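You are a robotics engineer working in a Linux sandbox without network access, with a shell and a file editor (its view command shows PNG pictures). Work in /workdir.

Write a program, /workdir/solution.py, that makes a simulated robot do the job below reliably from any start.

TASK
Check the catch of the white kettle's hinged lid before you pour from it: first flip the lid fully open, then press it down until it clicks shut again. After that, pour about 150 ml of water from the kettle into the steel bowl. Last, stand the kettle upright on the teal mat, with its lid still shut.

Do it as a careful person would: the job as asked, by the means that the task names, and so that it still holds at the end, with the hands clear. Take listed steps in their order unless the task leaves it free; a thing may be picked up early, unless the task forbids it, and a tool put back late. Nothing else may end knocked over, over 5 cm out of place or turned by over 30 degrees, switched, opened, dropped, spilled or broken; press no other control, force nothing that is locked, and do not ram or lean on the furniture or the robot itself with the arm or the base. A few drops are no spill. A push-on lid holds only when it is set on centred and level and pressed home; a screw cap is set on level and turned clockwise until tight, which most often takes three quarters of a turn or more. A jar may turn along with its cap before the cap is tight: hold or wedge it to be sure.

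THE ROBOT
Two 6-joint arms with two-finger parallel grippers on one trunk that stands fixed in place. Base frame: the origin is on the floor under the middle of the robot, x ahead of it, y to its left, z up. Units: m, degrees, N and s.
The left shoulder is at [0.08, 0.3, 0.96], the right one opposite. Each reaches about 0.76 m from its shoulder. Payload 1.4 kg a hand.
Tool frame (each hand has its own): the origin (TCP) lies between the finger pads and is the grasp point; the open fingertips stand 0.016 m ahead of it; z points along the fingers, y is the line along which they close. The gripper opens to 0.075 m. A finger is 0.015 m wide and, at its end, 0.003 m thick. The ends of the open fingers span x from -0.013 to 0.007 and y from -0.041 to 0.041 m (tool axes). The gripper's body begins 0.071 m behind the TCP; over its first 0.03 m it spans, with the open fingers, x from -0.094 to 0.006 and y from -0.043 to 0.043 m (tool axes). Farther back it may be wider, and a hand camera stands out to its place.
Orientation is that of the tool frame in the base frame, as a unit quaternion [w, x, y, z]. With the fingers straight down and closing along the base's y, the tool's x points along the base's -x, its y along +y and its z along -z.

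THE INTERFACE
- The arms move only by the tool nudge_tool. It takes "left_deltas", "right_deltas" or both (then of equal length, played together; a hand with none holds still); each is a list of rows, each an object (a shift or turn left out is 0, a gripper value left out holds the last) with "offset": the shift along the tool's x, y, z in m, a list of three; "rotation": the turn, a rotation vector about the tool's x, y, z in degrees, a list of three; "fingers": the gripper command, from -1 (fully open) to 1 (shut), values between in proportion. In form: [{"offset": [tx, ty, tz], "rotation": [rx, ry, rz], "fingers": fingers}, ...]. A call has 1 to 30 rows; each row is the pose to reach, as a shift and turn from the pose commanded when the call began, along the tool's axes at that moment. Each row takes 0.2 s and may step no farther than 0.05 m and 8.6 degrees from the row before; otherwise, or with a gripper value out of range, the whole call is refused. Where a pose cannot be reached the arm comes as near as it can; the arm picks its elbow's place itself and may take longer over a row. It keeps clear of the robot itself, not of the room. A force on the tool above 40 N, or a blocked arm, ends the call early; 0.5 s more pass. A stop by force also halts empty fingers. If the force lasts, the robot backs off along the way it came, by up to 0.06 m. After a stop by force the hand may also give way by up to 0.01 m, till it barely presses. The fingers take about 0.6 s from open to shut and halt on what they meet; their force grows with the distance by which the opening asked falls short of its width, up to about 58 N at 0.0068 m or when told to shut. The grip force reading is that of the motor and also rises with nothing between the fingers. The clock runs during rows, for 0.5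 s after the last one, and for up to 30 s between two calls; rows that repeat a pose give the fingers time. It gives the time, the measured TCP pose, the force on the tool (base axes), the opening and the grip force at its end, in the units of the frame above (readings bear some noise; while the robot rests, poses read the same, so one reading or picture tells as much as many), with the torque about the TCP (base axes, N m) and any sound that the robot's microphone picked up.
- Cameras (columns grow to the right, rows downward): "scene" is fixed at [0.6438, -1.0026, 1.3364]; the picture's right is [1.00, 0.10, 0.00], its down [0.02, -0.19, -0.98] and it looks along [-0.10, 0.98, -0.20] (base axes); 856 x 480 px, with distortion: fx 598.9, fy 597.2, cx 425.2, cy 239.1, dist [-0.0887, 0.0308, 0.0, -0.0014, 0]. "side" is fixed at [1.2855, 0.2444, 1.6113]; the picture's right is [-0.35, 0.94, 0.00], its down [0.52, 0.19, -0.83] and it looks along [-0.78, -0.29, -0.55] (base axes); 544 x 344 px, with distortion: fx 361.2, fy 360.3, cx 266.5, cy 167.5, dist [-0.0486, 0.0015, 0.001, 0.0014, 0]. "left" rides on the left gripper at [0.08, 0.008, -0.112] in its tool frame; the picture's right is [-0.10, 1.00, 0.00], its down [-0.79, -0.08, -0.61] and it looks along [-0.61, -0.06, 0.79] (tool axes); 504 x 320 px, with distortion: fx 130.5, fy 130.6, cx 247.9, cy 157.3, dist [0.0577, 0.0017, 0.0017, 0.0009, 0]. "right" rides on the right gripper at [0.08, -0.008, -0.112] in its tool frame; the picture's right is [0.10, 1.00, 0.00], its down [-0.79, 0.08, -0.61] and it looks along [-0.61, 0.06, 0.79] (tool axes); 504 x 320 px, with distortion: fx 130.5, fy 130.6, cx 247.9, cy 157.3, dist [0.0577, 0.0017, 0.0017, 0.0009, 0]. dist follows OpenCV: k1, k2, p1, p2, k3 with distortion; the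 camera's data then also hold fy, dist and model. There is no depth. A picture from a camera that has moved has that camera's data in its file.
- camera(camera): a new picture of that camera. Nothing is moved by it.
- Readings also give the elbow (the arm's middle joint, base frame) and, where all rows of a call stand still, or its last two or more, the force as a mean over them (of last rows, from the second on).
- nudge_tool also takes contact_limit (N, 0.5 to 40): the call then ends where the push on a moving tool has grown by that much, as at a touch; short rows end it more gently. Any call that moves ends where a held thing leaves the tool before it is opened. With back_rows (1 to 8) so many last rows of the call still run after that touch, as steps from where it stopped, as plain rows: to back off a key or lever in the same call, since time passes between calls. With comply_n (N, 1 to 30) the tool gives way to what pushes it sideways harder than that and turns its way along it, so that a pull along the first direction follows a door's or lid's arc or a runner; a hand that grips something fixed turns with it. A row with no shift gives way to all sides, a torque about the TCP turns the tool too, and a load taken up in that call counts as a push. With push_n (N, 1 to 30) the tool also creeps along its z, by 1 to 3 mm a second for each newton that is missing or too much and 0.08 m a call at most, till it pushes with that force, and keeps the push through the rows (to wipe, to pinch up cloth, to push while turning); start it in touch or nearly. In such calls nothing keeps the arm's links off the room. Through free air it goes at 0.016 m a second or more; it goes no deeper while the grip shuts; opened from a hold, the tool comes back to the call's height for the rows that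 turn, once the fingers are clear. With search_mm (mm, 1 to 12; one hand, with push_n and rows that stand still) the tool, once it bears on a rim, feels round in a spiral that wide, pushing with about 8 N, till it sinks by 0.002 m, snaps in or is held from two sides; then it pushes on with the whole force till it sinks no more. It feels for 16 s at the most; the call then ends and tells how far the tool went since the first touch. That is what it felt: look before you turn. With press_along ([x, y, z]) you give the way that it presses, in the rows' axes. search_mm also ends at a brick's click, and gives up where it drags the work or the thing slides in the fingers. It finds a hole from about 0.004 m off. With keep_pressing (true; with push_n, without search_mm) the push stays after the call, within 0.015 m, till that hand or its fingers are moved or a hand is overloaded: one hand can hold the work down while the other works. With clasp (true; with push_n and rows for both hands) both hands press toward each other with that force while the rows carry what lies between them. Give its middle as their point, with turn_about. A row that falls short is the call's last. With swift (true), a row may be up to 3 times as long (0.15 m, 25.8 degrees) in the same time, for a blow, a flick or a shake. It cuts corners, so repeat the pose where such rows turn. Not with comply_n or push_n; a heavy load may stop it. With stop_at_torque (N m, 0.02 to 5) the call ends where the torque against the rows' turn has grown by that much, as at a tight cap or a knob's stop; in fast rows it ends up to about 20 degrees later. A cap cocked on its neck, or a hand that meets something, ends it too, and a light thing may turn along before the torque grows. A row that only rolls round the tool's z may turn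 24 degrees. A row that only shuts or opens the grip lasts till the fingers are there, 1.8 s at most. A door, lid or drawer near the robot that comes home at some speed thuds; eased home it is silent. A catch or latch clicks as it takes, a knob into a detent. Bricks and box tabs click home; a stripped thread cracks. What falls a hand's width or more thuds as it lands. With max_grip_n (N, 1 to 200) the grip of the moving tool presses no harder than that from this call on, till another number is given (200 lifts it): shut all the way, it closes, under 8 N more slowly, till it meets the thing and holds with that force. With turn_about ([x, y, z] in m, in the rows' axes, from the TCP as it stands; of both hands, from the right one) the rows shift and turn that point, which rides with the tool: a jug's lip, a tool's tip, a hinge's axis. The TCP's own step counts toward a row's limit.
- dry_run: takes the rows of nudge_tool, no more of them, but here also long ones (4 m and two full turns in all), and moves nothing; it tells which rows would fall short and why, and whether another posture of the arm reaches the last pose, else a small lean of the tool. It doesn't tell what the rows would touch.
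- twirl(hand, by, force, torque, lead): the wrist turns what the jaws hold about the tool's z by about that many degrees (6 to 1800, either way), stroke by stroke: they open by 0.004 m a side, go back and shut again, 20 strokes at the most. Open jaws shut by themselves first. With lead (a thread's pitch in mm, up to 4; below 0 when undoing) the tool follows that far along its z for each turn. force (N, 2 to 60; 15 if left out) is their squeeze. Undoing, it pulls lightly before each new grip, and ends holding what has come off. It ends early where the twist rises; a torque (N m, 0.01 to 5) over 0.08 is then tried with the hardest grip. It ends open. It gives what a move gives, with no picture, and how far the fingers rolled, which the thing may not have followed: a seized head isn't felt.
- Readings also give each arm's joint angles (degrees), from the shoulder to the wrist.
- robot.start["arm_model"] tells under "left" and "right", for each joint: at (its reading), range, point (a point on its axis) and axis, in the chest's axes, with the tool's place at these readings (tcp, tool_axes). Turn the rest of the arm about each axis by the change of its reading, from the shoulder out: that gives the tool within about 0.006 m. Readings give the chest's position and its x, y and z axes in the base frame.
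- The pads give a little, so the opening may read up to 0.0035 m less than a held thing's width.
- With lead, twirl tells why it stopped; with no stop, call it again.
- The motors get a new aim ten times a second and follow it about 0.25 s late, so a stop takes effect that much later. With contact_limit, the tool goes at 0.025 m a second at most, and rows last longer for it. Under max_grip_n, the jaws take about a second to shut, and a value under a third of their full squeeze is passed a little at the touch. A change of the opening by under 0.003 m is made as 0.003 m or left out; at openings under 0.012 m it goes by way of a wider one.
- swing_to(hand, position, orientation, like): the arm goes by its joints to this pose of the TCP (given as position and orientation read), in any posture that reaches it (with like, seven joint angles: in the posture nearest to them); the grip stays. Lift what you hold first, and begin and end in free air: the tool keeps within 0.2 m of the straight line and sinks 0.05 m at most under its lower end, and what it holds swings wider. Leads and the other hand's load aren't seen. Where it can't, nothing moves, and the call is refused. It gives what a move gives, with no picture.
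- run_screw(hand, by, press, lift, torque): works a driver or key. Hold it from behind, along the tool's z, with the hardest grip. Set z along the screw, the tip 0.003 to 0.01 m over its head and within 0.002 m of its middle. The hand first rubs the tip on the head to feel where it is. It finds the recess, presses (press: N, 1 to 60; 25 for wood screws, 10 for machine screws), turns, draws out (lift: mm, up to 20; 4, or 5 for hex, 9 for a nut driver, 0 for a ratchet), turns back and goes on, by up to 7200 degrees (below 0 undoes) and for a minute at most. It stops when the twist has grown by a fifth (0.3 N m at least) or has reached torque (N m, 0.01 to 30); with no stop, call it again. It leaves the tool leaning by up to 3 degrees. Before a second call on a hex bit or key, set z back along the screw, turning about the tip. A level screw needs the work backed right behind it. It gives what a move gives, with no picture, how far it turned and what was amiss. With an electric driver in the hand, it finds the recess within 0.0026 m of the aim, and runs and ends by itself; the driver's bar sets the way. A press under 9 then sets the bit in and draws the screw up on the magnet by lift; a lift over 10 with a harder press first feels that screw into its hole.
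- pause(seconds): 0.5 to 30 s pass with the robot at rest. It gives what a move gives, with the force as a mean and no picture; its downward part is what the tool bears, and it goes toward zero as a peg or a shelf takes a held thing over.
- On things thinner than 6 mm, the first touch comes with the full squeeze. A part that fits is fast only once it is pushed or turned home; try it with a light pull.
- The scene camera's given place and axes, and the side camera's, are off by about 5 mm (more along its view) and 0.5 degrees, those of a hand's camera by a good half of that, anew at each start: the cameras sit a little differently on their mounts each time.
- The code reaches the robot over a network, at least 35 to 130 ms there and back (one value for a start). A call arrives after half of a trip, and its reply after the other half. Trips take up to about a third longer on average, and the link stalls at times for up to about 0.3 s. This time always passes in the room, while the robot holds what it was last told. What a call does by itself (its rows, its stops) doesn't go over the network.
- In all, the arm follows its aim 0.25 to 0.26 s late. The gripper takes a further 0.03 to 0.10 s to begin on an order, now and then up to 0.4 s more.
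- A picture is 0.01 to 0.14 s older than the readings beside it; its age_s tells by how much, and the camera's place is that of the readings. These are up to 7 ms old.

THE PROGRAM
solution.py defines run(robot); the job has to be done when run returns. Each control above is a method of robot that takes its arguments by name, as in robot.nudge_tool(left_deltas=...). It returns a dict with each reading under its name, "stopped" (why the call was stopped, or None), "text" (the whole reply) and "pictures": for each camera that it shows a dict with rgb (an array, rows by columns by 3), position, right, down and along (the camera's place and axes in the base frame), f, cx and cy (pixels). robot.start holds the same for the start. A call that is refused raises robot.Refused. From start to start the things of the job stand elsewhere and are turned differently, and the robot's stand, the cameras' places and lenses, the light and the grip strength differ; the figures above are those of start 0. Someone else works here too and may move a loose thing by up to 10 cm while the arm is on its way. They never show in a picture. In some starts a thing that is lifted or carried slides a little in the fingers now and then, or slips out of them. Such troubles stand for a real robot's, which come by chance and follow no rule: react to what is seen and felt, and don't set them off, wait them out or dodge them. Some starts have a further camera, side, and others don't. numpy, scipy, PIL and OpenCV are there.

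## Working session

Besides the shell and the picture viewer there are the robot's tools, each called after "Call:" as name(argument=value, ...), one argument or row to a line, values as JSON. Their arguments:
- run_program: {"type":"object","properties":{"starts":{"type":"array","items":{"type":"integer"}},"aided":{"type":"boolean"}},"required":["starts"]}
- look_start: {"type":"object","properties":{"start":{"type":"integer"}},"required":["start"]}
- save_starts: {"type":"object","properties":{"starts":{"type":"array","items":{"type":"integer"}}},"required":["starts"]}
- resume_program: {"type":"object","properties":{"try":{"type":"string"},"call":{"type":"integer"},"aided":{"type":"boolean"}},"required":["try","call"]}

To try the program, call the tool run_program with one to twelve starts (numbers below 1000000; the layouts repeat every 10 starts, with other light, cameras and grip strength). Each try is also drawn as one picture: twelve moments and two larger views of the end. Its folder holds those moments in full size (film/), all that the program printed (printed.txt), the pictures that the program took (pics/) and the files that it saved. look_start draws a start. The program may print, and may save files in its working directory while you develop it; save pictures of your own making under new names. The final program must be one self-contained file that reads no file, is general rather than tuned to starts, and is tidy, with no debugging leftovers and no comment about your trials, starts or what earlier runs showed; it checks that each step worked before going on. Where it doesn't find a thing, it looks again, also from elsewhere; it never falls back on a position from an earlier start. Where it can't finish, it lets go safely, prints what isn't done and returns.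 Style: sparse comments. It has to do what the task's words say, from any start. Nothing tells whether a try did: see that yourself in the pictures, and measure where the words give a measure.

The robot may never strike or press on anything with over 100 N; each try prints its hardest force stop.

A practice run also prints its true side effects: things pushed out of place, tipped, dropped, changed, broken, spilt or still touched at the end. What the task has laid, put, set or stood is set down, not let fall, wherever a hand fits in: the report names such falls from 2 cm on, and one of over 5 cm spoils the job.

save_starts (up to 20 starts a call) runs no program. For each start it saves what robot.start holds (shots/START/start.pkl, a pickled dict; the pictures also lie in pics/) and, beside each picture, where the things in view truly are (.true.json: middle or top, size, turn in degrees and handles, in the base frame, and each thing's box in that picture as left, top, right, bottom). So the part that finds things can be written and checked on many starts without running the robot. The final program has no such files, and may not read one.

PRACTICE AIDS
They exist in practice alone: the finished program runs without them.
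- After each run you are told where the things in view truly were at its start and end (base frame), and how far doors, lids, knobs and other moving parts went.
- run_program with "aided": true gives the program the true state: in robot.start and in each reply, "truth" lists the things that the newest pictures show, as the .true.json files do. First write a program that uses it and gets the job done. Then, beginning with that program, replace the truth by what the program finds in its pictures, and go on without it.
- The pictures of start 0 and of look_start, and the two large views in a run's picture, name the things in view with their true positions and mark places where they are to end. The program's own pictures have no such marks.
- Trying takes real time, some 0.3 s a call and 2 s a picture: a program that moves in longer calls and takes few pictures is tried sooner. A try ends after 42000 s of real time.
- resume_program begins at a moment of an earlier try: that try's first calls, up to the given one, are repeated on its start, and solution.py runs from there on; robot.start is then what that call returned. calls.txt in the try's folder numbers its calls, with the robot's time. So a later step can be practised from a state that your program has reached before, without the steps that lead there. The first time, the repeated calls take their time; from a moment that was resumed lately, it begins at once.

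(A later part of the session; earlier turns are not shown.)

Call:
run_program(
  starts=[100,101,102,103,104,105,106,107,108,109],
  aided=true,
)

```text
start 100: the program ran to its end; ended at 305 s after 327 calls; force stops 0; side effects: kettle tipped; kettle is still touched; picture: runs/026_start100/film.png
truly, at the start (base frame, m): kettle lid middle [0.467, 0.134, 1.099], turned to -0.0 degrees (shut 0.0, open 82.0); kettle middle [0.495, 0.133, 0.998], turned -3.0 degrees; steel mixing bowl middle [0.498, -0.248, 0.962], turned 97.0 degrees; silicone mat middle [0.749, 0.045, 0.903], turned 90.0 degrees; silicone spatula middle [0.468, -0.531, 0.906], turned -90.0 degrees; kettle switch middle [0.515, 0.035, 0.922], turned to -0.0 degrees (shut 0.0, open 14.0); medium glass beaker middle [0.701, 0.24, 0.947], turned -102.0 degrees; rinsing beaker middle [0.724, 0.367, 0.963], turned -82.0 degrees
truly, at the end (base frame, m): kettle lid middle [0.162, 0.093, 1.006], turned to -0.0 degrees (shut 0.0, open 82.0); kettle middle [0.232, 0.086, 0.929], turned -154.0 degrees; steel mixing bowl middle [0.498, -0.248, 0.962], turned 97.0 degrees; silicone mat middle [0.749, 0.045, 0.903], turned 90.0 degrees; silicone spatula middle [0.468, -0.531, 0.906], turned -90.0 degrees
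truly, parts that move: kettle lid turns from 0 (shut) to 82 (open) degrees: -0 at the start, -0 to 82 on the way, -0 at the end; kettle switch turns from 0 (shut) to 14 (open) degrees: -0 at the start, -0 to -0 on the way, 0 at the end
  2.8 -0.2 -1.4] 0.0209
[ 241.7   500 #259] == set_down gaps 0.0487 0.0209
[ 241.7   500 #259] == put_aside gaps 0.0487 0.0209
[ 242.5   502 #260]      go r F 0.0 at [0.2436 0.0866 0.9856] err [-2. -2. -4.] lag [ 0.2 -0.1  0.5  0.4 -0.1 -1.6] 0.0209
[ 245.7   516 #262] == withdraw gaps 0.0487 0.0489
[ 263.8   558 #283] TROUBLE in find the kettle is not to be seen best 0.32  lid -0.0 [0.162, 0.092, 1.006] yaw -154.0 tilt 58 foot 0.77
[ 263.8   558 #283] TROUBLE in find_kettle the kettle is not to be seen best 0.32  lid -0.0 [0.162, 0.092, 1.006] yaw -154.0 tilt 58 foot 0.77
[ 263.8   558 #283] TROUBLE in hand_over the kettle is not to be seen best 0.32  lid -0.0 [0.162, 0.092, 1.006] yaw -154.0 tilt 58 foot 0.77
[ 263.8   558 #283] TROUBLE in stand_on_mat the kettle is not to be seen best 0.32  lid -0.0 [0.162, 0.092, 1.006] yaw -154.0 tilt 58 foot 0.77
[ 263.8   558 #283] TROUBLE in stand_on_mat the kettle is not to be seen best 0.32  lid -0.0 [0.162, 0.092, 1.006] yaw -154.0 tilt 58 foot 0.77
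[ 263.8   558 #283] TROUBLE in stand_on_mat the kettle is not to be seen best 0.32  lid -0.0 [0.162, 0.092, 1.006] yaw -154.0 tilt 58 foot 0.77
Trying again: the kettle is not to be seen.
[ 263.8   558 #283] == withdraw gaps 0.0487 0.0489
[ 268.3   565 #284] == withdraw gaps 0.0487 0.0489
[ 269.7   569 #287] find bowl [ 0.497 -0.247  0.900] [0.78 0.69] [[0.498, -0.248, 0.962]]
[ 283.7   606 #305] TROUBLE in find the kettle is not to be seen best 0.32  lid -0.0 [0.162, 0.093, 1.006] yaw -154.0 tilt 58 foot 0.77
[ 283.7   606 #305] TROUBLE in find_kettle the kettle is not to be seen best 0.32  lid -0.0 [0.162, 0.093, 1.006] yaw -154.0 tilt 58 foot 0.77
[ 283.7   606 #305] TROUBLE in start_over the kettle is not to be seen best 0.32  lid -0.0 [0.162, 0.093, 1.006] yaw -154.0 tilt 58 foot 0.77
Not done: stand the kettle on the mat. Reason: the kettle is not to be seen.
[ 283.7   606 #305] == withdraw gaps 0.0487 0.0489
[ 288.7   613 #306] == withdraw gaps 0.0487 0.0489
[ 290.2   617 #309] find bowl [ 0.497 -0.247  0.900] [0.78 0.69] [[0.498, -0.248, 0.962]]
[ 304.2   653 #327] TROUBLE in find the kettle is not to be seen best 0.34  lid -0.0 [0.162, 0.093, 1.006] yaw -154.0 tilt 58 foot 0.77
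[ 304.2   653 #327] TROUBLE in find_kettle the kettle is not to be seen best 0.34  lid -0.0 [0.162, 0.093, 1.006] yaw -154.0 tilt 58 foot 0.77
[ 304.2   653 #327] TROUBLE in start_over the kettle is not to be seen best 0.34  lid -0.0 [0.162, 0.093, 1.006] yaw -154.0 tilt 58 foot 0.77

start 101: the program ran to its end; ended at 525 s after 569 calls; force stops 0; side effects: mat was pushed out of place; picture: runs/026_start101/film.png
truly, at the start (base frame, m): kettle lid middle [0.472, 0.164, 1.099], turned to -0.0 degrees (shut 0.0, open 82.0); kettle middle [0.491, 0.144, 0.998], turned -45.0 degrees; steel mixing bowl middle [0.498, -0.234, 0.962], turned -78.0 degrees; silicone mat middle [0.7, 0.044, 0.903], turned -90.0 degrees; silicone spatula middle [0.468, -0.531, 0.906], turned -90.0 degrees; kettle switch middle [0.44, 0.058, 0.922], turned to -0.0 degrees (shut 0.0, open 14.0); medium glass beaker middle [0.701, 0.223, 0.947], turned -102.0 degrees; rinsing beaker middle [0.724, 0.35, 0.963], turned -82.0 degrees; cream jar lid middle [0.665, -0.55, 0.949], turned -80.0 degrees
truly, at the end (base frame, m): kettle lid middle [0.685, 0.036, 1.099], turned to -0.0 degrees (shut 0.0, open 82.0); kettle middle [0.658, 0.044, 0.998], turned 165.0 degrees; steel mixing bowl middle [0.5, -0.201, 0.962], turned -84.0 degrees; silicone mat middle [0.891, -0.088, 0.903], turned -125.0 degrees; silicone spatula middle [0.468, -0.531, 0.906], turned -90.0 degrees
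truly, parts that move: kettle lid turns from 0 (shut) to 82 (open) degrees: -0 at the start, -0 to 82 on the way, -0 at the end; kettle switch turns from 0 (shut) to 14 (open) degrees: -0 at the start, -0 to 0.3 on the way, 0 at the end; blender run button slides from 0 (shut) to 3 (open) mm: -0 at the start, -0 to -0 on the way, -0 at the end; blender speed switch slides from 0 (shut) to 13 (open) mm: 0 at the start, 0 to 0 on the way, 0 at the end
0.84 K [0.695 0.036 0.887] yaw 161 up [ 0.01 -0.00] tool [0.151 0.085 0.204]  lid -0.0 [0.685, 0.036, 1.099] yaw 165.0 tilt 0 foot 0.9
[ 496.3  1008 #547] TROUBLE in sight the right hand has lost sight of the kettle best 0.36  lid -0.0 [0.685, 0.036, 1.099] yaw 165.0 tilt 0 foot 0.9
[ 496.3  1008 #547] TROUBLE in take_handle the right hand has lost sight of the kettle best 0.36  lid -0.0 [0.685, 0.036, 1.099] yaw 165.0 tilt 0 foot 0.9
[ 496.3  1008 #547] TROUBLE in stand_on_mat the right hand has lost sight of the kettle best 0.36  lid -0.0 [0.685, 0.036, 1.099] yaw 165.0 tilt 0 foot 0.9
Trying again: the right hand has lost sight of the kettle.
[ 496.3  1008 #547] == withdraw gaps 0.0488 0.0483
[ 498.8  1012 #549]      go r F 0.0 at [0.5578 0.0108 0.9957] err [ 1. -1.  1.] lag [-0.1 -0.1  0.2 -0.4  0.1  0.1] 0.0483
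[ 501.1  1016 #551] == withdraw gaps 0.0488 0.0483
[ 505.8  1023 #554] find bowl [ 0.501 -0.211  0.900] [0.77 0.62] [[0.499, -0.215, 0.962]]
[ 505.8  1024 #554] find kettle [0.691 0.041 0.900] [0.46 0.63]  lid -0.0 [0.685, 0.036, 1.099] yaw 165.0 tilt 0 foot 0.9
[ 505.8  1024 #554]    yaw 165
[ 505.8  1024 #554] == start_over gaps 0.0488 0.0483
[ 505.8  1027 #556] find mat [ 0.894 -0.083  0.900] [0.96 0.97] [[0.891, -0.088, 0.903]]
[ 511.4  1033 #558]   sight r 0.82 K [0.695 0.037 0.887] yaw 161 up [ 0.01 -0.01] tool [0.150 0.087 0.201]  lid -0.0 [0.685, 0.036, 1.099] yaw 165.0 tilt 0 foot 0.9
[ 515.2  1040 #562] TROUBLE in sight the right hand has lost sight of the kettle best 0.32  lid -0.0 [0.685, 0.036, 1.099] yaw 165.0 tilt 0 foot 0.9
[ 515.2  1040 #562] TROUBLE in take_handle the right hand has lost sight of the kettle best 0.32  lid -0.0 [0.685, 0.036, 1.099] yaw 165.0 tilt 0 foot 0.9
[ 515.2  1040 #562] TROUBLE in stand_on_mat the right hand has lost sight of the kettle best 0.32  lid -0.0 [0.685, 0.036, 1.099] yaw 165.0 tilt 0 foot 0.9
Not done: stand the kettle on the mat. Reason: the right hand has lost sight of the kettle.
[ 515.2  1040 #562] == withdraw gaps 0.0488 0.0483
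[ 517.8  1043 #564]      go r F 0.0 at [0.5579 0.0134 0.9975] err [ 0. -1.  1.] lag [-0.1 -0.1  0.1 -0.3 -0.1  0.0] 0.0483
[ 520.1  1047 #566] == withdraw gaps 0.0488 0.0483
[ 524.8  1056 #569] find bowl [ 0.501 -0.198  0.900] [0.78 0.61] [[0.5, -0.201, 0.962]]
[ 524.8  1056 #569] find kettle [0.691 0.041 0.900] [0.47 0.65]  lid -0.0 [0.685, 0.036, 1.099] yaw 165.0 tilt 0 foot 0.9
[ 524.8  1057 #569]    yaw 165
[ 524.8  1057 #569] == start_over gaps 0.0488 0.0483

start 102: the simulator could not run this start; take another

start 103: the program ran to its end; ended at 757 s after 863 calls; force stops 0; side effects: none; picture: runs/026_start103/film.png
truly, at the start (base frame, m): kettle lid middle [0.448, 0.152, 1.099], turned to -0.0 degrees (shut 0.0, open 82.0); kettle middle [0.42, 0.159, 0.998], turned 167.0 degrees; steel mixing bowl middle [0.582, -0.218, 0.962], turned 85.0 degrees; silicone mat middle [0.743, 0.044, 0.903], turned -3.0 degrees; kettle switch middle [0.419, 0.259, 0.922], turned to -0.0 degrees (shut 0.0, open 14.0); silicone spatula middle [0.468, -0.531, 0.906], turned -90.0 degrees; medium glass beaker middle [0.701, 0.248, 0.947], turned -102.0 degrees; rinsing beaker middle [0.724, 0.375, 0.963], turned -82.0 degrees; cream jar lid middle [0.665, -0.55, 0.949], turned -80.0 degrees
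truly, at the end (base frame, m): kettle lid middle [0.734, 0.036, 1.105], turned to -0.0 degrees (shut 0.0, open 82.0); kettle middle [0.709, 0.024, 1.004], turned -152.0 degrees; steel mixing bowl middle [0.582, -0.218, 0.962], turned 85.0 degrees; silicone mat middle [0.743, 0.044, 0.903], turned -3.0 degrees; silicone spatula middle [0.468, -0.531, 0.906], turned -90.0 degrees
truly, parts that move: kettle lid turns from 0 (shut) to 82 (open) degrees: -0 at the start, -0 to 82 on the way, -0 at the end; kettle switch turns from 0 (shut) to 14 (open) degrees: -0 at the start, -0 to -0 on the way, 0 at the end
  0.1183 -0.0127] K [0.418 0.038 0.932] up [ 0.05 -0.01  1.00] W 9.25  lid -0.0 [0.42, 0.033, 1.128] yaw 176.0 tilt 3 foot 0.923
[ 732.0  1377 #835] == lift gaps 0.021 0.049
[ 732.0  1377 #835] stand left -150 3.8
[ 739.4  1394 #845] find mat [0.746 0.038 0.900] [0.76] [[0.743, 0.044, 0.903]]
[ 740.7  1396 #847]   grip l 0.76 0.021 held [0.126 0.009 0.090] [ 0.05  0.96 -0.27] com [ 0.0070  0.1181 -0.0123] K [0.735 0.044 0.949] up [ 0.02 -0.01  1.00] W 9.25  lid -0.0 [0.733, 0.035, 1.139] yaw -152.0 tilt 3 foot 0.936
[ 742.5  1399 #849]      go l F -9.2 at [ 0.6339 -0.0293  1.0106] err [ -2.  -1. -11.] lag [ 0.2  5.0  3.9 13.4  0.6  5.8] 0.021
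[ 746.5  1408 #854]      go l F -6.5 at [ 0.6362 -0.0309  1.0026] err [ 0. -2.  6.] lag [ 0.1  3.5  0.9  9.6 -0.3  4.1] 0.021
[ 747.7  1410 #855]      go l F 0.0 at [ 0.6355 -0.0306  0.9990] err [-0. -2.  3.] lag [ 0.1  0.3 -1.0  0.5 -0.4  0.5] 0.021
[ 747.7  1410 #855] == set_down gaps 0.021 0.049
[ 747.7  1412 #857] find kettle [0.739 0.039 0.900] [0.65 0.49]  lid -0.0 [0.735, 0.036, 1.106] yaw -152.0 tilt 0 foot 0.906
[ 747.7  1412 #857]    yaw -150
[ 747.7  1412 #857] find mat [0.745 0.037 0.900] [0.78] [[0.743, 0.044, 0.903]]
[ 749.3  1415 #858]      go l F 0.0 at [ 0.6353 -0.0310  0.9992] err [-0. -0.  0.] lag [ 0.0  0.1 -0.2  0.2 -0.1  0.1] 0.021
[ 752.9  1419 #860] == withdraw gaps 0.049 0.049
[ 756.4  1424 #863] find kettle [0.737 0.039 0.900] [0.58 0.53]  lid -0.0 [0.734, 0.036, 1.105] yaw -152.0 tilt 0 foot 0.906
[ 756.4  1424 #863]    yaw -150
[ 756.4  1424 #863] find mat [0.745 0.039 0.900] [0.78] [[0.743, 0.044, 0.903]]
[ 756.4  1424 #863] == stand_on_mat gaps 0.049 0.049
[ 756.4  1424 #863] == stand_on_mat gaps 0.049 0.049
[ 756.4  1424 #863] == stand_on_mat gaps 0.049 0.049
[ 756.4  1424 #863] == stand_on_mat gaps 0.049 0.049
[ 756.4  1424 #863] == stand_on_mat gaps 0.049 0.049
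[ 756.4  1424 #863] == stand_on_mat gaps 0.049 0.049
[ 756.4  1424 #863] == stand_on_mat gaps 0.049 0.049
[ 756.4  1424 #863] == stand_on_mat gaps 0.049 0.049
[ 756.4  1424 #863] == stand_on_mat gaps 0.049 0.049
[ 756.4  1424 #863] == stand_on_mat gaps 0.049 0.049
[ 756.4  1424 #863] == stand_on_mat gaps 0.049 0.049
[ 756.4  1424 #863] == stand_on_mat gaps 0.049 0.049
[ 756.4  1424 #863] == stand_on_mat gaps 0.049 0.049
[ 756.4  1424 #863] == stand_on_mat gaps 0.049 0.049
[ 756.4  1424 #863] == stand_on_mat gaps 0.049 0.049
[ 756.4  1424 #863] == stand_on_mat gaps 0.049 0.049
[ 756.4  1424 #863] == stand_on_mat gaps 0.049 0.049

start 104: the program ran to its end; ended at 173 s after 195 calls; force stops 0; side effects: none; picture: runs/026_start104/film.png
truly, at the start (base frame, m): kettle lid middle [0.493, 0.021, 1.099], turned to -0.0 degrees (shut 0.0, open 82.0); kettle middle [0.484, -0.006, 0.998], turned -109.0 degrees; steel mixing bowl middle [0.51, -0.353, 0.962], turned 2.0 degrees; silicone mat middle [0.7, -0.058, 0.903], turned -90.0 degrees; silicone spatula middle [0.468, -0.631, 0.906], turned -90.0 degrees; kettle switch middle [0.384, 0.004, 0.922], turned to -0.0 degrees (shut 0.0, open 14.0); rinsing beaker middle [0.724, 0.248, 0.963], turned -82.0 degrees; medium glass beaker middle [0.701, 0.121, 0.947], turned -102.0 degrees
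truly, at the end (base frame, m): kettle lid middle [0.698, -0.055, 1.105], turned to -0.0 degrees (shut 0.0, open 82.0); kettle middle [0.679, -0.034, 1.004], turned 134.0 degrees; steel mixing bowl middle [0.51, -0.353, 0.962], turned 2.0 degrees; silicone mat middle [0.7, -0.058, 0.903], turned -90.0 degrees; silicone spatula middle [0.468, -0.631, 0.906], turned -90.0 degrees
truly, parts that move: kettle lid turns from 0 (shut) to 82 (open) degrees: -0 at the start, -0 to 82 on the way, -0 at the end; kettle switch turns from 0 (shut) to 14 (open) degrees: -0 at the start, -0 to -0 on the way, 0 at the end
  4.] lag [ 0.0  2.3  1.8 12.4 -1.2  4.8] 0.0212
[ 148.3   323 #164]      go r F 0.0 at [0.6092 0.0475 0.9987] err [-5. -1.  2.] lag [-0.1 -0.8 -0.4  2.6 -0.3  2.5] 0.0212
[ 148.3   323 #164] == set_down gaps 0.049 0.0212
[ 148.3   326 #166] find kettle [ 0.673 -0.049  0.900] [0.58 0.57]  lid -0.0 [0.681, -0.047, 1.106] yaw 134.0 tilt 1 foot 0.905
[ 148.3   326 #166]    yaw 130
[ 148.3   326 #166] find mat [ 0.689 -0.054  0.900] [0.93 0.89] [[0.7, -0.058, 0.903]]
[ 151.2   332 #169]      go r F -7.5 at [0.6102 0.0472 1.0035] err [ 1. -0.  5.] lag [-0.0  3.2  2.6  9.3 -0.7  4.8] 0.0212
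[ 154.6   340 #173]      go r F -10.1 at [0.6093 0.0464 1.0293] err [  0.  -1. -19.] lag [-0.1  5.9  3.9 13.6 -1.2  6.1] 0.0212
[ 154.6   341 #174]   grip r 0.62 0.0212 held [ 0.126 -0.007  0.091] [ 0.08 -0.97 -0.23] com [ 0.0101 -0.1175 -0.0138] K [ 0.673 -0.058  0.932] up [0.10 0.01 0.99] W 10.79  lid -0.0 [0.685, -0.044, 1.128] yaw 134.0 tilt 4 foot 0.924
[ 154.6   341 #174] == lift gaps 0.049 0.0212
[ 154.6   341 #174] stand right 130 14.5
[ 155.6   345 #177] find mat [ 0.689 -0.053  0.900] [0.89 0.70] [[0.7, -0.058, 0.903]]
[ 156.8   348 #179]   grip r 0.65 0.0212 held [ 0.127 -0.006  0.091] [ 0.09 -0.97 -0.24] com [ 0.0099 -0.1180 -0.0137] K [ 0.705 -0.059  0.972] up [-0.02 -0.01  1.00] W 10.79  lid -0.0 [0.692, -0.046, 1.17] yaw 136.0 tilt 4 foot 0.96
[ 158.6   352 #181]      go r F -10.8 at [0.6269 0.0422 1.0339] err [-2.  0. 12.] lag [ 0.2  4.0  3.5 15.1 -0.7  6.5] 0.0212
[ 162.7   360 #186]      go r F -7.6 at [0.6242 0.0419 1.0010] err [-5.  0.  4.] lag [ 0.2  2.7  1.9 13.1 -0.7  5.1] 0.0212
[ 164.1   363 #187]      go r F 0.0 at [0.6240 0.0419 0.9988] err [-5.  0.  2.] lag [-0.1 -0.7 -0.3  2.1 -0.4  2.2] 0.0212
[ 164.1   363 #187] == set_down gaps 0.049 0.0212
[ 164.1   365 #189] find kettle [ 0.689 -0.052  0.900] [0.58 0.56]  lid -0.0 [0.696, -0.052, 1.106] yaw 135.0 tilt 1 foot 0.905
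[ 164.1   365 #189]    yaw 130
[ 164.1   365 #189] find mat [ 0.689 -0.054  0.900] [0.93 0.85] [[0.7, -0.058, 0.903]]
[ 165.4   368 #190]      go r F 0.0 at [0.6242 0.0417 0.9998] err [ 0. -0.  1.] lag [-0.1 -0.0 -0.0 -0.0  0.1  1.0] 0.0212
[ 169.0   373 #192] == withdraw gaps 0.049 0.049
[ 173.2   379 #195] find kettle [ 0.690 -0.052  0.900] [0.62 0.58]  lid -0.0 [0.698, -0.055, 1.105] yaw 134.0 tilt 0 foot 0.906
[ 173.2   379 #195]    yaw 130
[ 173.2   379 #195] find mat [ 0.689 -0.054  0.900] [0.86 0.83] [[0.7, -0.058, 0.903]]
[ 173.2   379 #195] == stand_on_mat gaps 0.049 0.049

start 105: the program ran to its end; ended at 212 s after 234 calls; force stops 0; side effects: none; picture: runs/026_start105/film.png
truly, at the start (base frame, m): kettle lid middle [0.439, 0.095, 1.099], turned to -0.0 degrees (shut 0.0, open 82.0); kettle middle [0.433, 0.123, 0.998], turned 103.0 degrees; steel mixing bowl middle [0.455, -0.21, 0.962], turned -177.0 degrees; silicone mat middle [0.716, -0.019, 0.903], turned 9.0 degrees; kettle switch middle [0.522, 0.168, 0.922], turned to -0.0 degrees (shut 0.0, open 14.0); silicone spatula middle [0.468, -0.581, 0.906], turned -90.0 degrees; medium glass beaker middle [0.701, 0.188, 0.947], turned -102.0 degrees; rinsing beaker middle [0.724, 0.315, 0.963], turned -82.0 degrees
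truly, at the end (base frame, m): kettle lid middle [0.715, -0.015, 1.105], turned to -0.0 degrees (shut 0.0, open 82.0); kettle middle [0.69, -0.027, 1.004], turned -154.0 degrees; steel mixing bowl middle [0.455, -0.21, 0.962], turned -177.0 degrees; silicone mat middle [0.716, -0.019, 0.903], turned 9.0 degrees; silicone spatula middle [0.468, -0.581, 0.906], turned -90.0 degrees
truly, parts that move: kettle lid turns from 0 (shut) to 82 (open) degrees: -0 at the start, -0 to 82 on the way, -0 at the end; kettle switch turns from 0 (shut) to 14 (open) degrees: -0 at the start, -0 to -0 on the way, 0 at the end
0.0 [0.422, 0.091, 1.099] yaw -178.0 tilt 0 foot 0.9
[ 180.2   364 #198]   grip l 0.64 0.0209 held [0.125 0.013 0.092] [ 0.02  0.96 -0.27] com [ 0.0072  0.1175 -0.0109] K [0.433 0.080 0.920] up [-0.10  0.02  0.99] W 10.06  lid -0.0 [0.421, 0.091, 1.099] yaw -178.0 tilt 0 foot 0.9
[ 180.2   364 #198] == take_handle gaps 0.0209 0.0491
[ 183.0   369 #201]      go l F -7.5 at [0.3031 0.0641 1.0012] err [3. 0. 1.] lag [-0.1  2.2  2.5  8.9  2.1  4.8] 0.0209
[ 185.6   375 #204]      go l F -10.1 at [0.3051 0.0647 1.0440] err [ 5.  1. -6.] lag [-0.1  3.4  4.2 11.5  3.5  6.2] 0.0209
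[ 186.5   376 #205]      go l F -8.8 at [0.3014 0.0662 1.0399] err [  1.   2. -10.] lag [-0.2  3.1  3.8 11.6  3.2  5.6] 0.0209
[ 186.5   377 #206]   grip l 0.62 0.0209 held [0.125 0.013 0.092] [ 0.01  0.96 -0.27] com [ 0.0076  0.1175 -0.0104] K [0.432 0.085 0.957] up [-0.08  0.01  1.00] W 9.12  lid -0.0 [0.423, 0.092, 1.132] yaw -177.0 tilt 3 foot 0.928
[ 186.5   377 #206] == lift gaps 0.0209 0.0491
[ 186.5   377 #206] stand left -155 4.0
[ 194.5   397 #216] find mat [ 0.712 -0.023  0.900] [0.92 0.75] [[0.716, -0.019, 0.903]]
[ 195.9   400 #218]   grip l 0.65 0.0209 held [0.125 0.011 0.092] [ 0.01  0.97 -0.26] com [ 0.0093  0.1173 -0.0093] K [ 0.710 -0.018  0.950] up [ 0.04 -0.02  1.00] W 9.12  lid -0.0 [0.723, -0.014, 1.115] yaw -154.0 tilt 8 foot 0.902
[ 197.9   404 #220]      go l F -9.1 at [ 0.6103 -0.0856  1.0296] err [ 7. -1.  7.] lag [-0.1  4.9  2.4 11.3  0.5  4.6] 0.0209
[ 202.2   414 #225]      go l F -6.4 at [ 0.6108 -0.0886  1.0189] err [ 7. -4. 21.] lag [0.1 3.1 0.7 6.8 0.0 2.4] 0.0207
[ 203.5   417 #226]      go l F 0.0 at [ 0.6091 -0.0887  1.0154] err [ 5. -4. 18.] lag [ 0.1 -0.2 -1.0 -2.4 -0.2 -1.1] 0.0207
[ 203.5   417 #226] == set_down gaps 0.0207 0.0491
[ 203.5   419 #228] find kettle [ 0.719 -0.015  0.900] [0.53 0.66]  lid -0.0 [0.717, -0.016, 1.106] yaw -155.0 tilt 1 foot 0.906
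[ 203.5   419 #228]    yaw -155
[ 203.5   419 #228] find mat [ 0.712 -0.023  0.900] [0.98 0.68] [[0.716, -0.019, 0.903]]
[ 205.1   422 #229]      go l F 0.0 at [ 0.6093 -0.0887  1.0164] err [0. 0. 1.] lag [-0.0  0.0 -0.1 -0.1 -0.1 -0.1] 0.0207
[ 208.4   428 #231] == withdraw gaps 0.0487 0.0491
[ 212.1   433 #234] find kettle [ 0.718 -0.015  0.900] [0.54 0.66]  lid -0.0 [0.715, -0.015, 1.105] yaw -154.0 tilt 0 foot 0.906
[ 212.1   433 #234]    yaw -155
[ 212.1   433 #234] find mat [ 0.712 -0.023  0.900] [0.98 0.63] [[0.716, -0.019, 0.903]]
[ 212.1   433 #234] == stand_on_mat gaps 0.0487 0.0491

start 106: the program ran to its end; ended at 185 s after 219 calls; force stops 0; side effects: none; picture: runs/026_start106/film.png
truly, at the start (base frame, m): kettle lid middle [0.543, 0.227, 1.099], turned to -0.0 degrees (shut 0.0, open 82.0); kettle middle [0.542, 0.199, 0.998], turned -90.0 degrees; steel mixing bowl middle [0.478, -0.252, 0.962], turned -101.0 degrees; silicone mat middle [0.754, 0.14, 0.903], turned -175.0 degrees; kettle switch middle [0.446, 0.174, 0.922], turned to -0.0 degrees (shut 0.0, open 14.0); silicone spatula middle [0.468, -0.581, 0.906], turned -90.0 degrees; medium glass beaker middle [0.701, 0.315, 0.947], turned -102.0 degrees; rinsing beaker middle [0.724, 0.442, 0.963], turned -82.0 degrees
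truly, at the end (base frame, m): kettle lid middle [0.753, 0.142, 1.105], turned to -0.0 degrees (shut 0.0, open 82.0); kettle middle [0.732, 0.124, 1.004], turned -139.0 degrees; steel mixing bowl middle [0.478, -0.252, 0.962], turned -101.0 degrees; silicone mat middle [0.754, 0.14, 0.903], turned -175.0 degrees; silicone spatula middle [0.468, -0.581, 0.906], turned -90.0 degrees
truly, parts that move: kettle lid turns from 0 (shut) to 82 (open) degrees: -0 at the start, -0 to 82 on the way, -0 at the end; kettle switch turns from 0 (shut) to 14 (open) degrees: -0 at the start, -0 to -0 on the way, 0 at the end
-0.0 [0.449, 0.238, 1.099] yaw -155.0 tilt 0 foot 0.9
[ 154.2   327 #181]   sight l 0.73 K [0.449 0.242 0.902] yaw -155 up [0.00 0.01] tool [0.125 0.013 0.094]  lid -0.0 [0.449, 0.238, 1.099] yaw -155.0 tilt 0 foot 0.9
[ 156.4   331 #184]   grip l 0.69 0.0213 held [0.125 0.012 0.090] [ 0.01  0.96 -0.27] com [ 0.0042  0.1173 -0.0100] K [0.450 0.240 0.903] up [-0.01  0.02  1.00] W 9.47  lid -0.0 [0.449, 0.238, 1.099] yaw -155.0 tilt 0 foot 0.9
[ 156.4   331 #184] == take_handle gaps 0.0213 0.0488
[ 158.8   337 #187]      go l F -7.1 at [0.3417 0.1787 0.9953] err [ 1. -0.  2.] lag [0.0 1.6 2.3 7.8 2.2 4.3] 0.0213
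[ 161.2   342 #190]      go l F -9.5 at [0.3393 0.1790 1.0340] err [-1.  0. -9.] lag [ 0.0  3.2  3.9 11.4  3.3  5.8] 0.0213
[ 161.2   343 #191]   grip l 0.75 0.0213 held [0.125 0.012 0.090] [ 0.01  0.96 -0.28] com [ 0.0047  0.1172 -0.0090] K [0.445 0.238 0.939] up [0.03 0.03 1.00] W 9.86  lid -0.0 [0.452, 0.239, 1.13] yaw -155.0 tilt 3 foot 0.926
[ 161.2   343 #191] == lift gaps 0.0213 0.0488
[ 161.2   343 #191] stand left -140 8.8
[ 168.4   361 #201] find mat [0.756 0.144 0.900] [0.92 0.86] [[0.754, 0.14, 0.903]]
[ 169.6   363 #203]   grip l 0.72 0.0215 held [0.125 0.011 0.089] [ 0.01  0.96 -0.28] com [ 0.0048  0.1172 -0.0092] K [0.754 0.147 0.960] up [ 0.00 -0.00  1.00] W 9.86  lid -0.0 [0.757, 0.138, 1.149] yaw -140.0 tilt 3 foot 0.946
[ 171.3   367 #205]      go l F -9.9 at [0.6657 0.0580 1.0194] err [-1.  3. -1.] lag [-0.1  4.7  3.3 15.2  0.1  5.9] 0.0215
[ 175.1   376 #210]      go l F -6.9 at [0.6675 0.0565 1.0054] err [ 0.  1. 10.] lag [-0.1  2.8  1.6 10.6 -0.0  4.2] 0.0215
[ 176.5   379 #211]      go l F 0.0 at [0.6661 0.0562 1.0003] err [-1.  1.  5.] lag [-0.1 -0.4 -0.3  0.7 -0.0  0.8] 0.0213
[ 176.5   379 #211] == set_down gaps 0.0213 0.0488
[ 176.5   382 #213] find kettle [0.756 0.148 0.900] [0.45 0.64]  lid -0.0 [0.753, 0.142, 1.105] yaw -139.0 tilt 0 foot 0.906
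[ 176.5   382 #213]    yaw -140
[ 176.5   382 #213] find mat [0.756 0.144 0.900] [0.84 0.64] [[0.754, 0.14, 0.903]]
[ 178.1   385 #214]      go l F 0.0 at [0.6661 0.0563 1.0002] err [ 0.  0. -0.] lag [-0.0  0.0 -0.1  0.1 -0.1  0.1] 0.0213
[ 181.7   390 #216] == withdraw gaps 0.0492 0.0488
[ 184.8   396 #219] find kettle [0.756 0.148 0.900] [0.45 0.62]  lid -0.0 [0.753, 0.142, 1.105] yaw -139.0 tilt 0 foot 0.906
[ 184.8   396 #219]    yaw -140
[ 184.8   396 #219] find mat [0.756 0.144 0.900] [0.88 0.82] [[0.754, 0.14, 0.903]]
[ 184.8   396 #219] == stand_on_mat gaps 0.0492 0.0488

start 107: the program ran to its end; ended at 374 s after 431 calls; force stops 0; side effects: none; picture: runs/026_start107/film.png
truly, at the start (base frame, m): kettle lid middle [0.424, 0.178, 1.099], turned to -0.0 degrees (shut 0.0, open 82.0); kettle middle [0.417, 0.15, 0.998], turned -102.0 degrees; steel mixing bowl middle [0.461, -0.22, 0.962], turned -34.0 degrees; silicone mat middle [0.709, 0.119, 0.903], turned -155.0 degrees; kettle switch middle [0.318, 0.148, 0.922], turned to -0.0 degrees (shut 0.0, open 14.0); silicone spatula middle [0.468, -0.581, 0.906], turned -90.0 degrees; medium glass beaker middle [0.701, 0.312, 0.947], turned -102.0 degrees; rinsing beaker middle [0.724, 0.439, 0.963], turned -82.0 degrees
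truly, at the end (base frame, m): kettle lid middle [0.697, 0.114, 1.105], turned to -0.0 degrees (shut 0.0, open 82.0); kettle middle [0.672, 0.1, 1.004], turned -149.0 degrees; steel mixing bowl middle [0.461, -0.22, 0.962], turned -34.0 degrees; silicone mat middle [0.709, 0.119, 0.903], turned -155.0 degrees; silicone spatula middle [0.468, -0.581, 0.906], turned -90.0 degrees
truly, parts that move: kettle lid turns from 0 (shut) to 82 (open) degrees: -0 at the start, -0 to 82 on the way, -0 at the end; kettle switch turns from 0 (shut) to 14 (open) degrees: -0 at the start, -0 to -0 on the way, 0 at the end
, 1.099] yaw -148.0 tilt 0 foot 0.9
[ 344.5   666 #395] == take_handle gaps 0.0207 0.0493
[ 346.2   670 #397]      go l F -6.6 at [0.3168 0.1669 0.9920] err [ 0. -1.  2.] lag [0.1 1.2 2.4 7.4 1.2 4.1] 0.0207
[ 348.5   675 #400]      go l F -8.8 at [0.3108 0.1674 1.0252] err [ -6.  -0. -15.] lag [-0.1  2.9  4.2 12.5  1.6  5.5] 0.0207
[ 349.3   677 #401]      go l F -10.5 at [0.3130 0.1675 1.0303] err [ -3.   0. -10.] lag [-0.1  2.8  4.7 13.5  1.8  6.4] 0.0207
[ 349.3   677 #402]   grip l 0.57 0.0207 held [0.126 0.010 0.089] [ 0.05  0.95 -0.30] com [ 0.0075  0.1179 -0.0124] K [0.405 0.236 0.926] up [0.09 0.09 0.99] W 11.07  lid -0.0 [0.415, 0.243, 1.129] yaw -148.0 tilt 3 foot 0.925
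[ 349.3   677 #402] == lift gaps 0.0207 0.0493
[ 349.3   677 #402] stand left -145 18.9
[ 356.3   692 #412] find mat [0.703 0.117 0.900] [0.72 0.87] [[0.709, 0.119, 0.903]]
[ 357.4   695 #414]   grip l 0.62 0.0204 held [0.125 0.007 0.094] [ 0.06  0.98 -0.18] com [ 0.0119  0.1174 -0.0112] K [0.698 0.124 0.973] up [ 0.05 -0.08  1.00] W 11.07  lid -0.0 [0.696, 0.1, 1.175] yaw -149.0 tilt 7 foot 0.96
[ 360.2   700 #417]      go l F -11.1 at [0.6054 0.0376 1.0321] err [ 1. -2.  7.] lag [ 0.2  4.8  3.1 16.4  0.6  6.2] 0.0204
[ 364.0   709 #422]      go l F -7.8 at [0.5986 0.0384 1.0013] err [-5. -1.  2.] lag [ 0.2  2.7  2.4 14.2  0.4  5.5] 0.0204
[ 365.4   712 #423]      go l F 0.0 at [0.5978 0.0401 0.9986] err [-6.  1. -1.] lag [-0.0 -0.8 -0.1  3.1 -0.0  1.7] 0.0204
[ 365.4   712 #423] == set_down gaps 0.0204 0.0493
[ 365.4   714 #425] find kettle [0.690 0.116 0.900] [0.44 0.52]  lid -0.0 [0.69, 0.111, 1.108] yaw -149.0 tilt 2 foot 0.904
[ 365.4   714 #425]    yaw -145
[ 365.4   714 #425] find mat [0.702 0.114 0.900] [0.76 0.85] [[0.709, 0.119, 0.903]]
[ 367.1   717 #426]      go l F 0.0 at [0.5974 0.0398 0.9989] err [-0. -0.  0.] lag [-0.0 -0.0  0.1 -0.2 -0.1  0.6] 0.0204
[ 370.3   721 #428] == withdraw gaps 0.0484 0.0493
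[ 373.7   726 #431] find kettle [0.693 0.117 0.900] [0.57 0.62]  lid -0.0 [0.697, 0.114, 1.105] yaw -149.0 tilt 0 foot 0.906
[ 373.7   726 #431]    yaw -145
[ 373.7   726 #431] find mat [0.703 0.119 0.900] [0.86 0.86] [[0.709, 0.119, 0.903]]
[ 373.7   726 #431] == stand_on_mat gaps 0.0484 0.0493
[ 373.7   726 #431] == stand_on_mat gaps 0.0484 0.0493
[ 373.7   726 #431] == stand_on_mat gaps 0.0484 0.0493
[ 373.7   726 #431] == stand_on_mat gaps 0.0484 0.0493
[ 373.7   726 #431] == stand_on_mat gaps 0.0484 0.0493
[ 373.7   726 #431] == stand_on_mat gaps 0.0484 0.0493

start 108: the program ran to its end; ended at 330 s after 374 calls; force stops 0; side effects: none; picture: runs/026_start108/film.png
truly, at the start (base frame, m): kettle lid middle [0.459, 0.247, 1.099], turned to -0.0 degrees (shut 0.0, open 82.0); kettle middle [0.455, 0.219, 0.998], turned -97.0 degrees; steel mixing bowl middle [0.561, -0.165, 0.962], turned 1.0 degrees; silicone mat middle [0.734, 0.19, 0.903], turned -23.0 degrees; kettle switch middle [0.357, 0.206, 0.922], turned to -0.0 degrees (shut 0.0, open 14.0); silicone spatula middle [0.468, -0.481, 0.906], turned -90.0 degrees; medium glass beaker middle [0.654, 0.379, 0.947], turned -102.0 degrees; cream jar lid middle [0.665, -0.5, 0.949], turned -80.0 degrees; cream jar middle [0.665, -0.5, 0.926], turned -80.0 degrees; cream jar lid middle [0.645, -0.625, 0.949], turned -60.0 degrees
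truly, at the end (base frame, m): kettle lid middle [0.734, 0.19, 1.105], turned to -0.0 degrees (shut 0.0, open 82.0); kettle middle [0.715, 0.17, 1.004], turned -133.0 degrees; steel mixing bowl middle [0.561, -0.165, 0.962], turned 1.0 degrees; silicone mat middle [0.734, 0.19, 0.903], turned -23.0 degrees; silicone spatula middle [0.468, -0.481, 0.906], turned -90.0 degrees
truly, parts that move: kettle lid turns from 0 (shut) to 82 (open) degrees: -0 at the start, -0 to 82 on the way, -0 at the end; kettle switch turns from 0 (shut) to 14 (open) degrees: -0 at the start, -0 to -0 on the way, 0 at the end
  0.0  2.2 -0.3  1.7] 0.0205
[ 304.6   592 #343] == set_down gaps 0.0205 0.0484
[ 304.6   595 #345] find kettle [0.717 0.204 0.900] [0.39 0.57]  lid -0.0 [0.723, 0.188, 1.107] yaw -137.0 tilt 2 foot 0.904
[ 304.6   595 #345]    yaw -135
[ 304.6   595 #345] find mat [0.733 0.197 0.900] [0.81 0.90] [[0.734, 0.19, 0.903]]
[ 308.0   602 #348]      go l F -8.3 at [0.6486 0.0995 1.0034] err [ 1. -0.  4.] lag [-0.1  3.7  2.9 10.7 -0.4  5.0] 0.0205
[ 311.3   610 #352]      go l F -11.1 at [0.6507 0.0996 1.0383] err [  3.  -0. -11.] lag [-0.1  6.3  4.2 14.1 -0.3  6.4] 0.0205
[ 311.3   611 #353]   grip l 0.57 0.0205 held [0.123 0.011 0.095] [ 0.00  0.97 -0.23] com [ 0.0131  0.1156 -0.0073] K [0.723 0.193 0.937] up [0.08 0.01 1.00] W 10.37  lid -0.0 [0.728, 0.186, 1.139] yaw -137.0 tilt 3 foot 0.936
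[ 311.3   611 #353] == lift gaps 0.0205 0.0484
[ 311.3   611 #353] stand left -135 16.6
[ 312.6   615 #356] find mat [0.733 0.197 0.900] [0.80 0.94] [[0.734, 0.19, 0.903]]
[ 313.9   618 #358]   grip l 0.64 0.0205 held [0.124 0.009 0.096] [ 0.02  0.97 -0.22] com [ 0.0132  0.1164 -0.0078] K [0.747 0.193 0.970] up [-0.01 -0.01  1.00] W 10.37  lid -0.0 [0.734, 0.184, 1.174] yaw -137.0 tilt 4 foot 0.965
[ 315.9   621 #360]      go l F -10.4 at [0.6647 0.0951 1.0368] err [-2. -0. 10.] lag [ 0.1  4.1  3.1 16.0 -0.2  6.4] 0.0201
[ 319.9   630 #365]      go l F -7.3 at [0.6630 0.0963 1.0064] err [-4.  1.  5.] lag [-0.1  2.6  2.3 12.3 -0.2  5.3] 0.0201
[ 321.3   633 #366]      go l F 0.0 at [0.6632 0.0969 1.0039] err [-3.  1.  2.] lag [-0.2 -0.6 -0.5  2.4  0.0  1.8] 0.0201
[ 321.3   633 #366] == set_down gaps 0.0201 0.0484
[ 321.3   635 #368] find kettle [0.731 0.202 0.900] [0.38 0.49]  lid -0.0 [0.737, 0.182, 1.108] yaw -139.0 tilt 3 foot 0.903
[ 321.3   635 #368]    yaw -135
[ 321.3   635 #368] find mat [0.733 0.197 0.900] [0.80 0.84] [[0.734, 0.19, 0.903]]
[ 323.4   639 #369]      go l F 0.0 at [0.6630 0.0961 1.0043] err [-0. -1.  0.] lag [ 0.1 -0.0  0.1 -0.1  0.1  0.5] 0.0201
[ 326.7   643 #371] == withdraw gaps 0.0484 0.0484
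[ 329.9   648 #374] find kettle [0.733 0.201 0.900] [0.50 0.60]  lid -0.0 [0.734, 0.19, 1.105] yaw -133.0 tilt 0 foot 0.906
[ 329.9   648 #374]    yaw -135
[ 329.9   649 #374] find mat [0.733 0.197 0.900] [0.79 0.82] [[0.734, 0.19, 0.903]]
[ 329.9   649 #374] == stand_on_mat gaps 0.0484 0.0484
[ 329.9   649 #374] == stand_on_mat gaps 0.0484 0.0484
[ 329.9   649 #374] == stand_on_mat gaps 0.0484 0.0484
[ 329.9   649 #374] == stand_on_mat gaps 0.0484 0.0484

start 109: the program ran to its end; ended at 181 s after 212 calls; force stops 0; side effects: none; picture: runs/026_start109/film.png
truly, at the start (base frame, m): kettle lid middle [0.5, 0.165, 1.099], turned to -0.0 degrees (shut 0.0, open 82.0); kettle middle [0.476, 0.151, 0.998], turned -150.0 degrees; steel mixing bowl middle [0.647, -0.166, 0.962], turned 154.0 degrees; silicone mat middle [0.7, 0.171, 0.903], turned -90.0 degrees; kettle switch middle [0.406, 0.222, 0.922], turned to -0.0 degrees (shut 0.0, open 14.0); silicone spatula middle [0.468, -0.581, 0.906], turned -90.0 degrees; medium glass beaker middle [0.701, 0.35, 0.947], turned -102.0 degrees
truly, at the end (base frame, m): kettle lid middle [0.706, 0.175, 1.105], turned to -0.0 degrees (shut 0.0, open 82.0); kettle middle [0.681, 0.161, 1.004], turned -149.0 degrees; steel mixing bowl middle [0.65, -0.171, 0.962], turned 154.0 degrees; silicone mat middle [0.7, 0.171, 0.903], turned -90.0 degrees; silicone spatula middle [0.468, -0.581, 0.906], turned -90.0 degrees
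truly, parts that move: kettle lid turns from 0 (shut) to 82 (open) degrees: -0 at the start, -0 to 82 on the way, -0 at the end; kettle switch turns from 0 (shut) to 14 (open) degrees: -0 at the start, -0 to -0 on the way, 0 at the end
0208 held [0.123 0.012 0.090] [ 0.01  0.96 -0.27] com [ 0.0032  0.1154 -0.0096] K [0.490 0.177 0.913] up [-0.04  0.04  1.00] W 9.8  lid -0.0 [0.492, 0.183, 1.099] yaw -161.0 tilt 0 foot 0.9
[ 150.2   316 #175] == take_handle gaps 0.0208 0.0483
[ 152.7   321 #178]      go l F -7.4 at [0.3745 0.1324 1.0031] err [2. 1. 2.] lag [-0.1  2.0  2.1  9.1  1.7  3.4] 0.0208
[ 155.2   326 #181]      go l F -9.8 at [0.3814 0.1316 1.0567] err [ 8. -0.  6.] lag [-0.0  3.2  3.0  9.3  2.5  3.9] 0.0368
[ 156.7   329 #183]      go l F -7.1 at [0.3683 0.1327 1.0420] err [-5.  1. -9.] lag [ 0.0  2.4  2.7 11.2  2.3  4.9] 0.0208
[ 158.3   332 #185]      go l F -9.3 at [0.3714 0.1327 1.0453] err [-2.  1. -5.] lag [-0.1  3.1  3.3 12.6  2.7  6.1] 0.0208
[ 158.3   333 #186]   grip l 0.73 0.0208 held [0.121 0.011 0.109] [-0.01  0.99 -0.14] com [ 0.0231  0.1150 -0.0050] K [0.478 0.187 0.934] up [ 0.06 -0.08  1.00] W 10.28  lid -0.0 [0.497, 0.171, 1.114] yaw -163.0 tilt 9 foot 0.901
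[ 158.3   333 #186] == lift gaps 0.0208 0.0483
[ 158.3   333 #186] stand left -150 19.2
[ 164.0   347 #194] find mat [0.701 0.171 0.900] [0.62 0.93] [[0.7, 0.171, 0.903]]
[ 165.2   350 #196]   grip l 0.69 0.0208 held [0.121 0.011 0.108] [-0.02  0.99 -0.14] com [ 0.0231  0.1149 -0.0049] K [0.702 0.174 0.968] up [-0.02 -0.00  1.00] W 10.28  lid -0.0 [0.709, 0.172, 1.145] yaw -150.0 tilt 2 foot 0.942
[ 166.9   353 #198]      go l F -10.3 at [0.6011 0.1033 1.0477] err [-1.  2.  9.] lag [-0.2  3.9  2.9 16.0  0.3  5.7] 0.0208
[ 170.9   362 #203]      go l F -7.2 at [0.6019 0.1028 1.0312] err [ 0.  2. 17.] lag [-0.2  1.8  1.8 10.5  0.2  4.4] 0.0208
[ 172.3   365 #204]      go l F 0.0 at [0.6013 0.1038 1.0267] err [-0.  3. 13.] lag [-0.3 -1.2 -0.2  0.1 -0.1  0.7] 0.0208
[ 172.3   365 #204] == set_down gaps 0.0208 0.0483
[ 172.3   367 #206] find kettle [0.708 0.179 0.900] [0.60 0.49]  lid -0.0 [0.706, 0.175, 1.105] yaw -149.0 tilt 0 foot 0.906
[ 172.3   367 #206]    yaw -150
[ 172.3   367 #206] find mat [0.701 0.171 0.900] [0.55 0.90] [[0.7, 0.171, 0.903]]
[ 174.0   371 #207]      go l F 0.0 at [0.6012 0.1043 1.0278] err [-0.  1.  1.] lag [-0.1  0.0 -0.1 -0.1 -0.3  0.2] 0.0206
[ 177.6   376 #209] == withdraw gaps 0.0486 0.0483
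[ 180.8   380 #212] find kettle [0.708 0.179 0.900] [0.58 0.55]  lid -0.0 [0.706, 0.175, 1.105] yaw -149.0 tilt 0 foot 0.906
[ 180.8   380 #212]    yaw -150
[ 180.8   381 #212] find mat [0.701 0.171 0.900] [0.52 0.87] [[0.7, 0.171, 0.903]]
[ 180.8   381 #212] == stand_on_mat gaps 0.0486 0.0483
```

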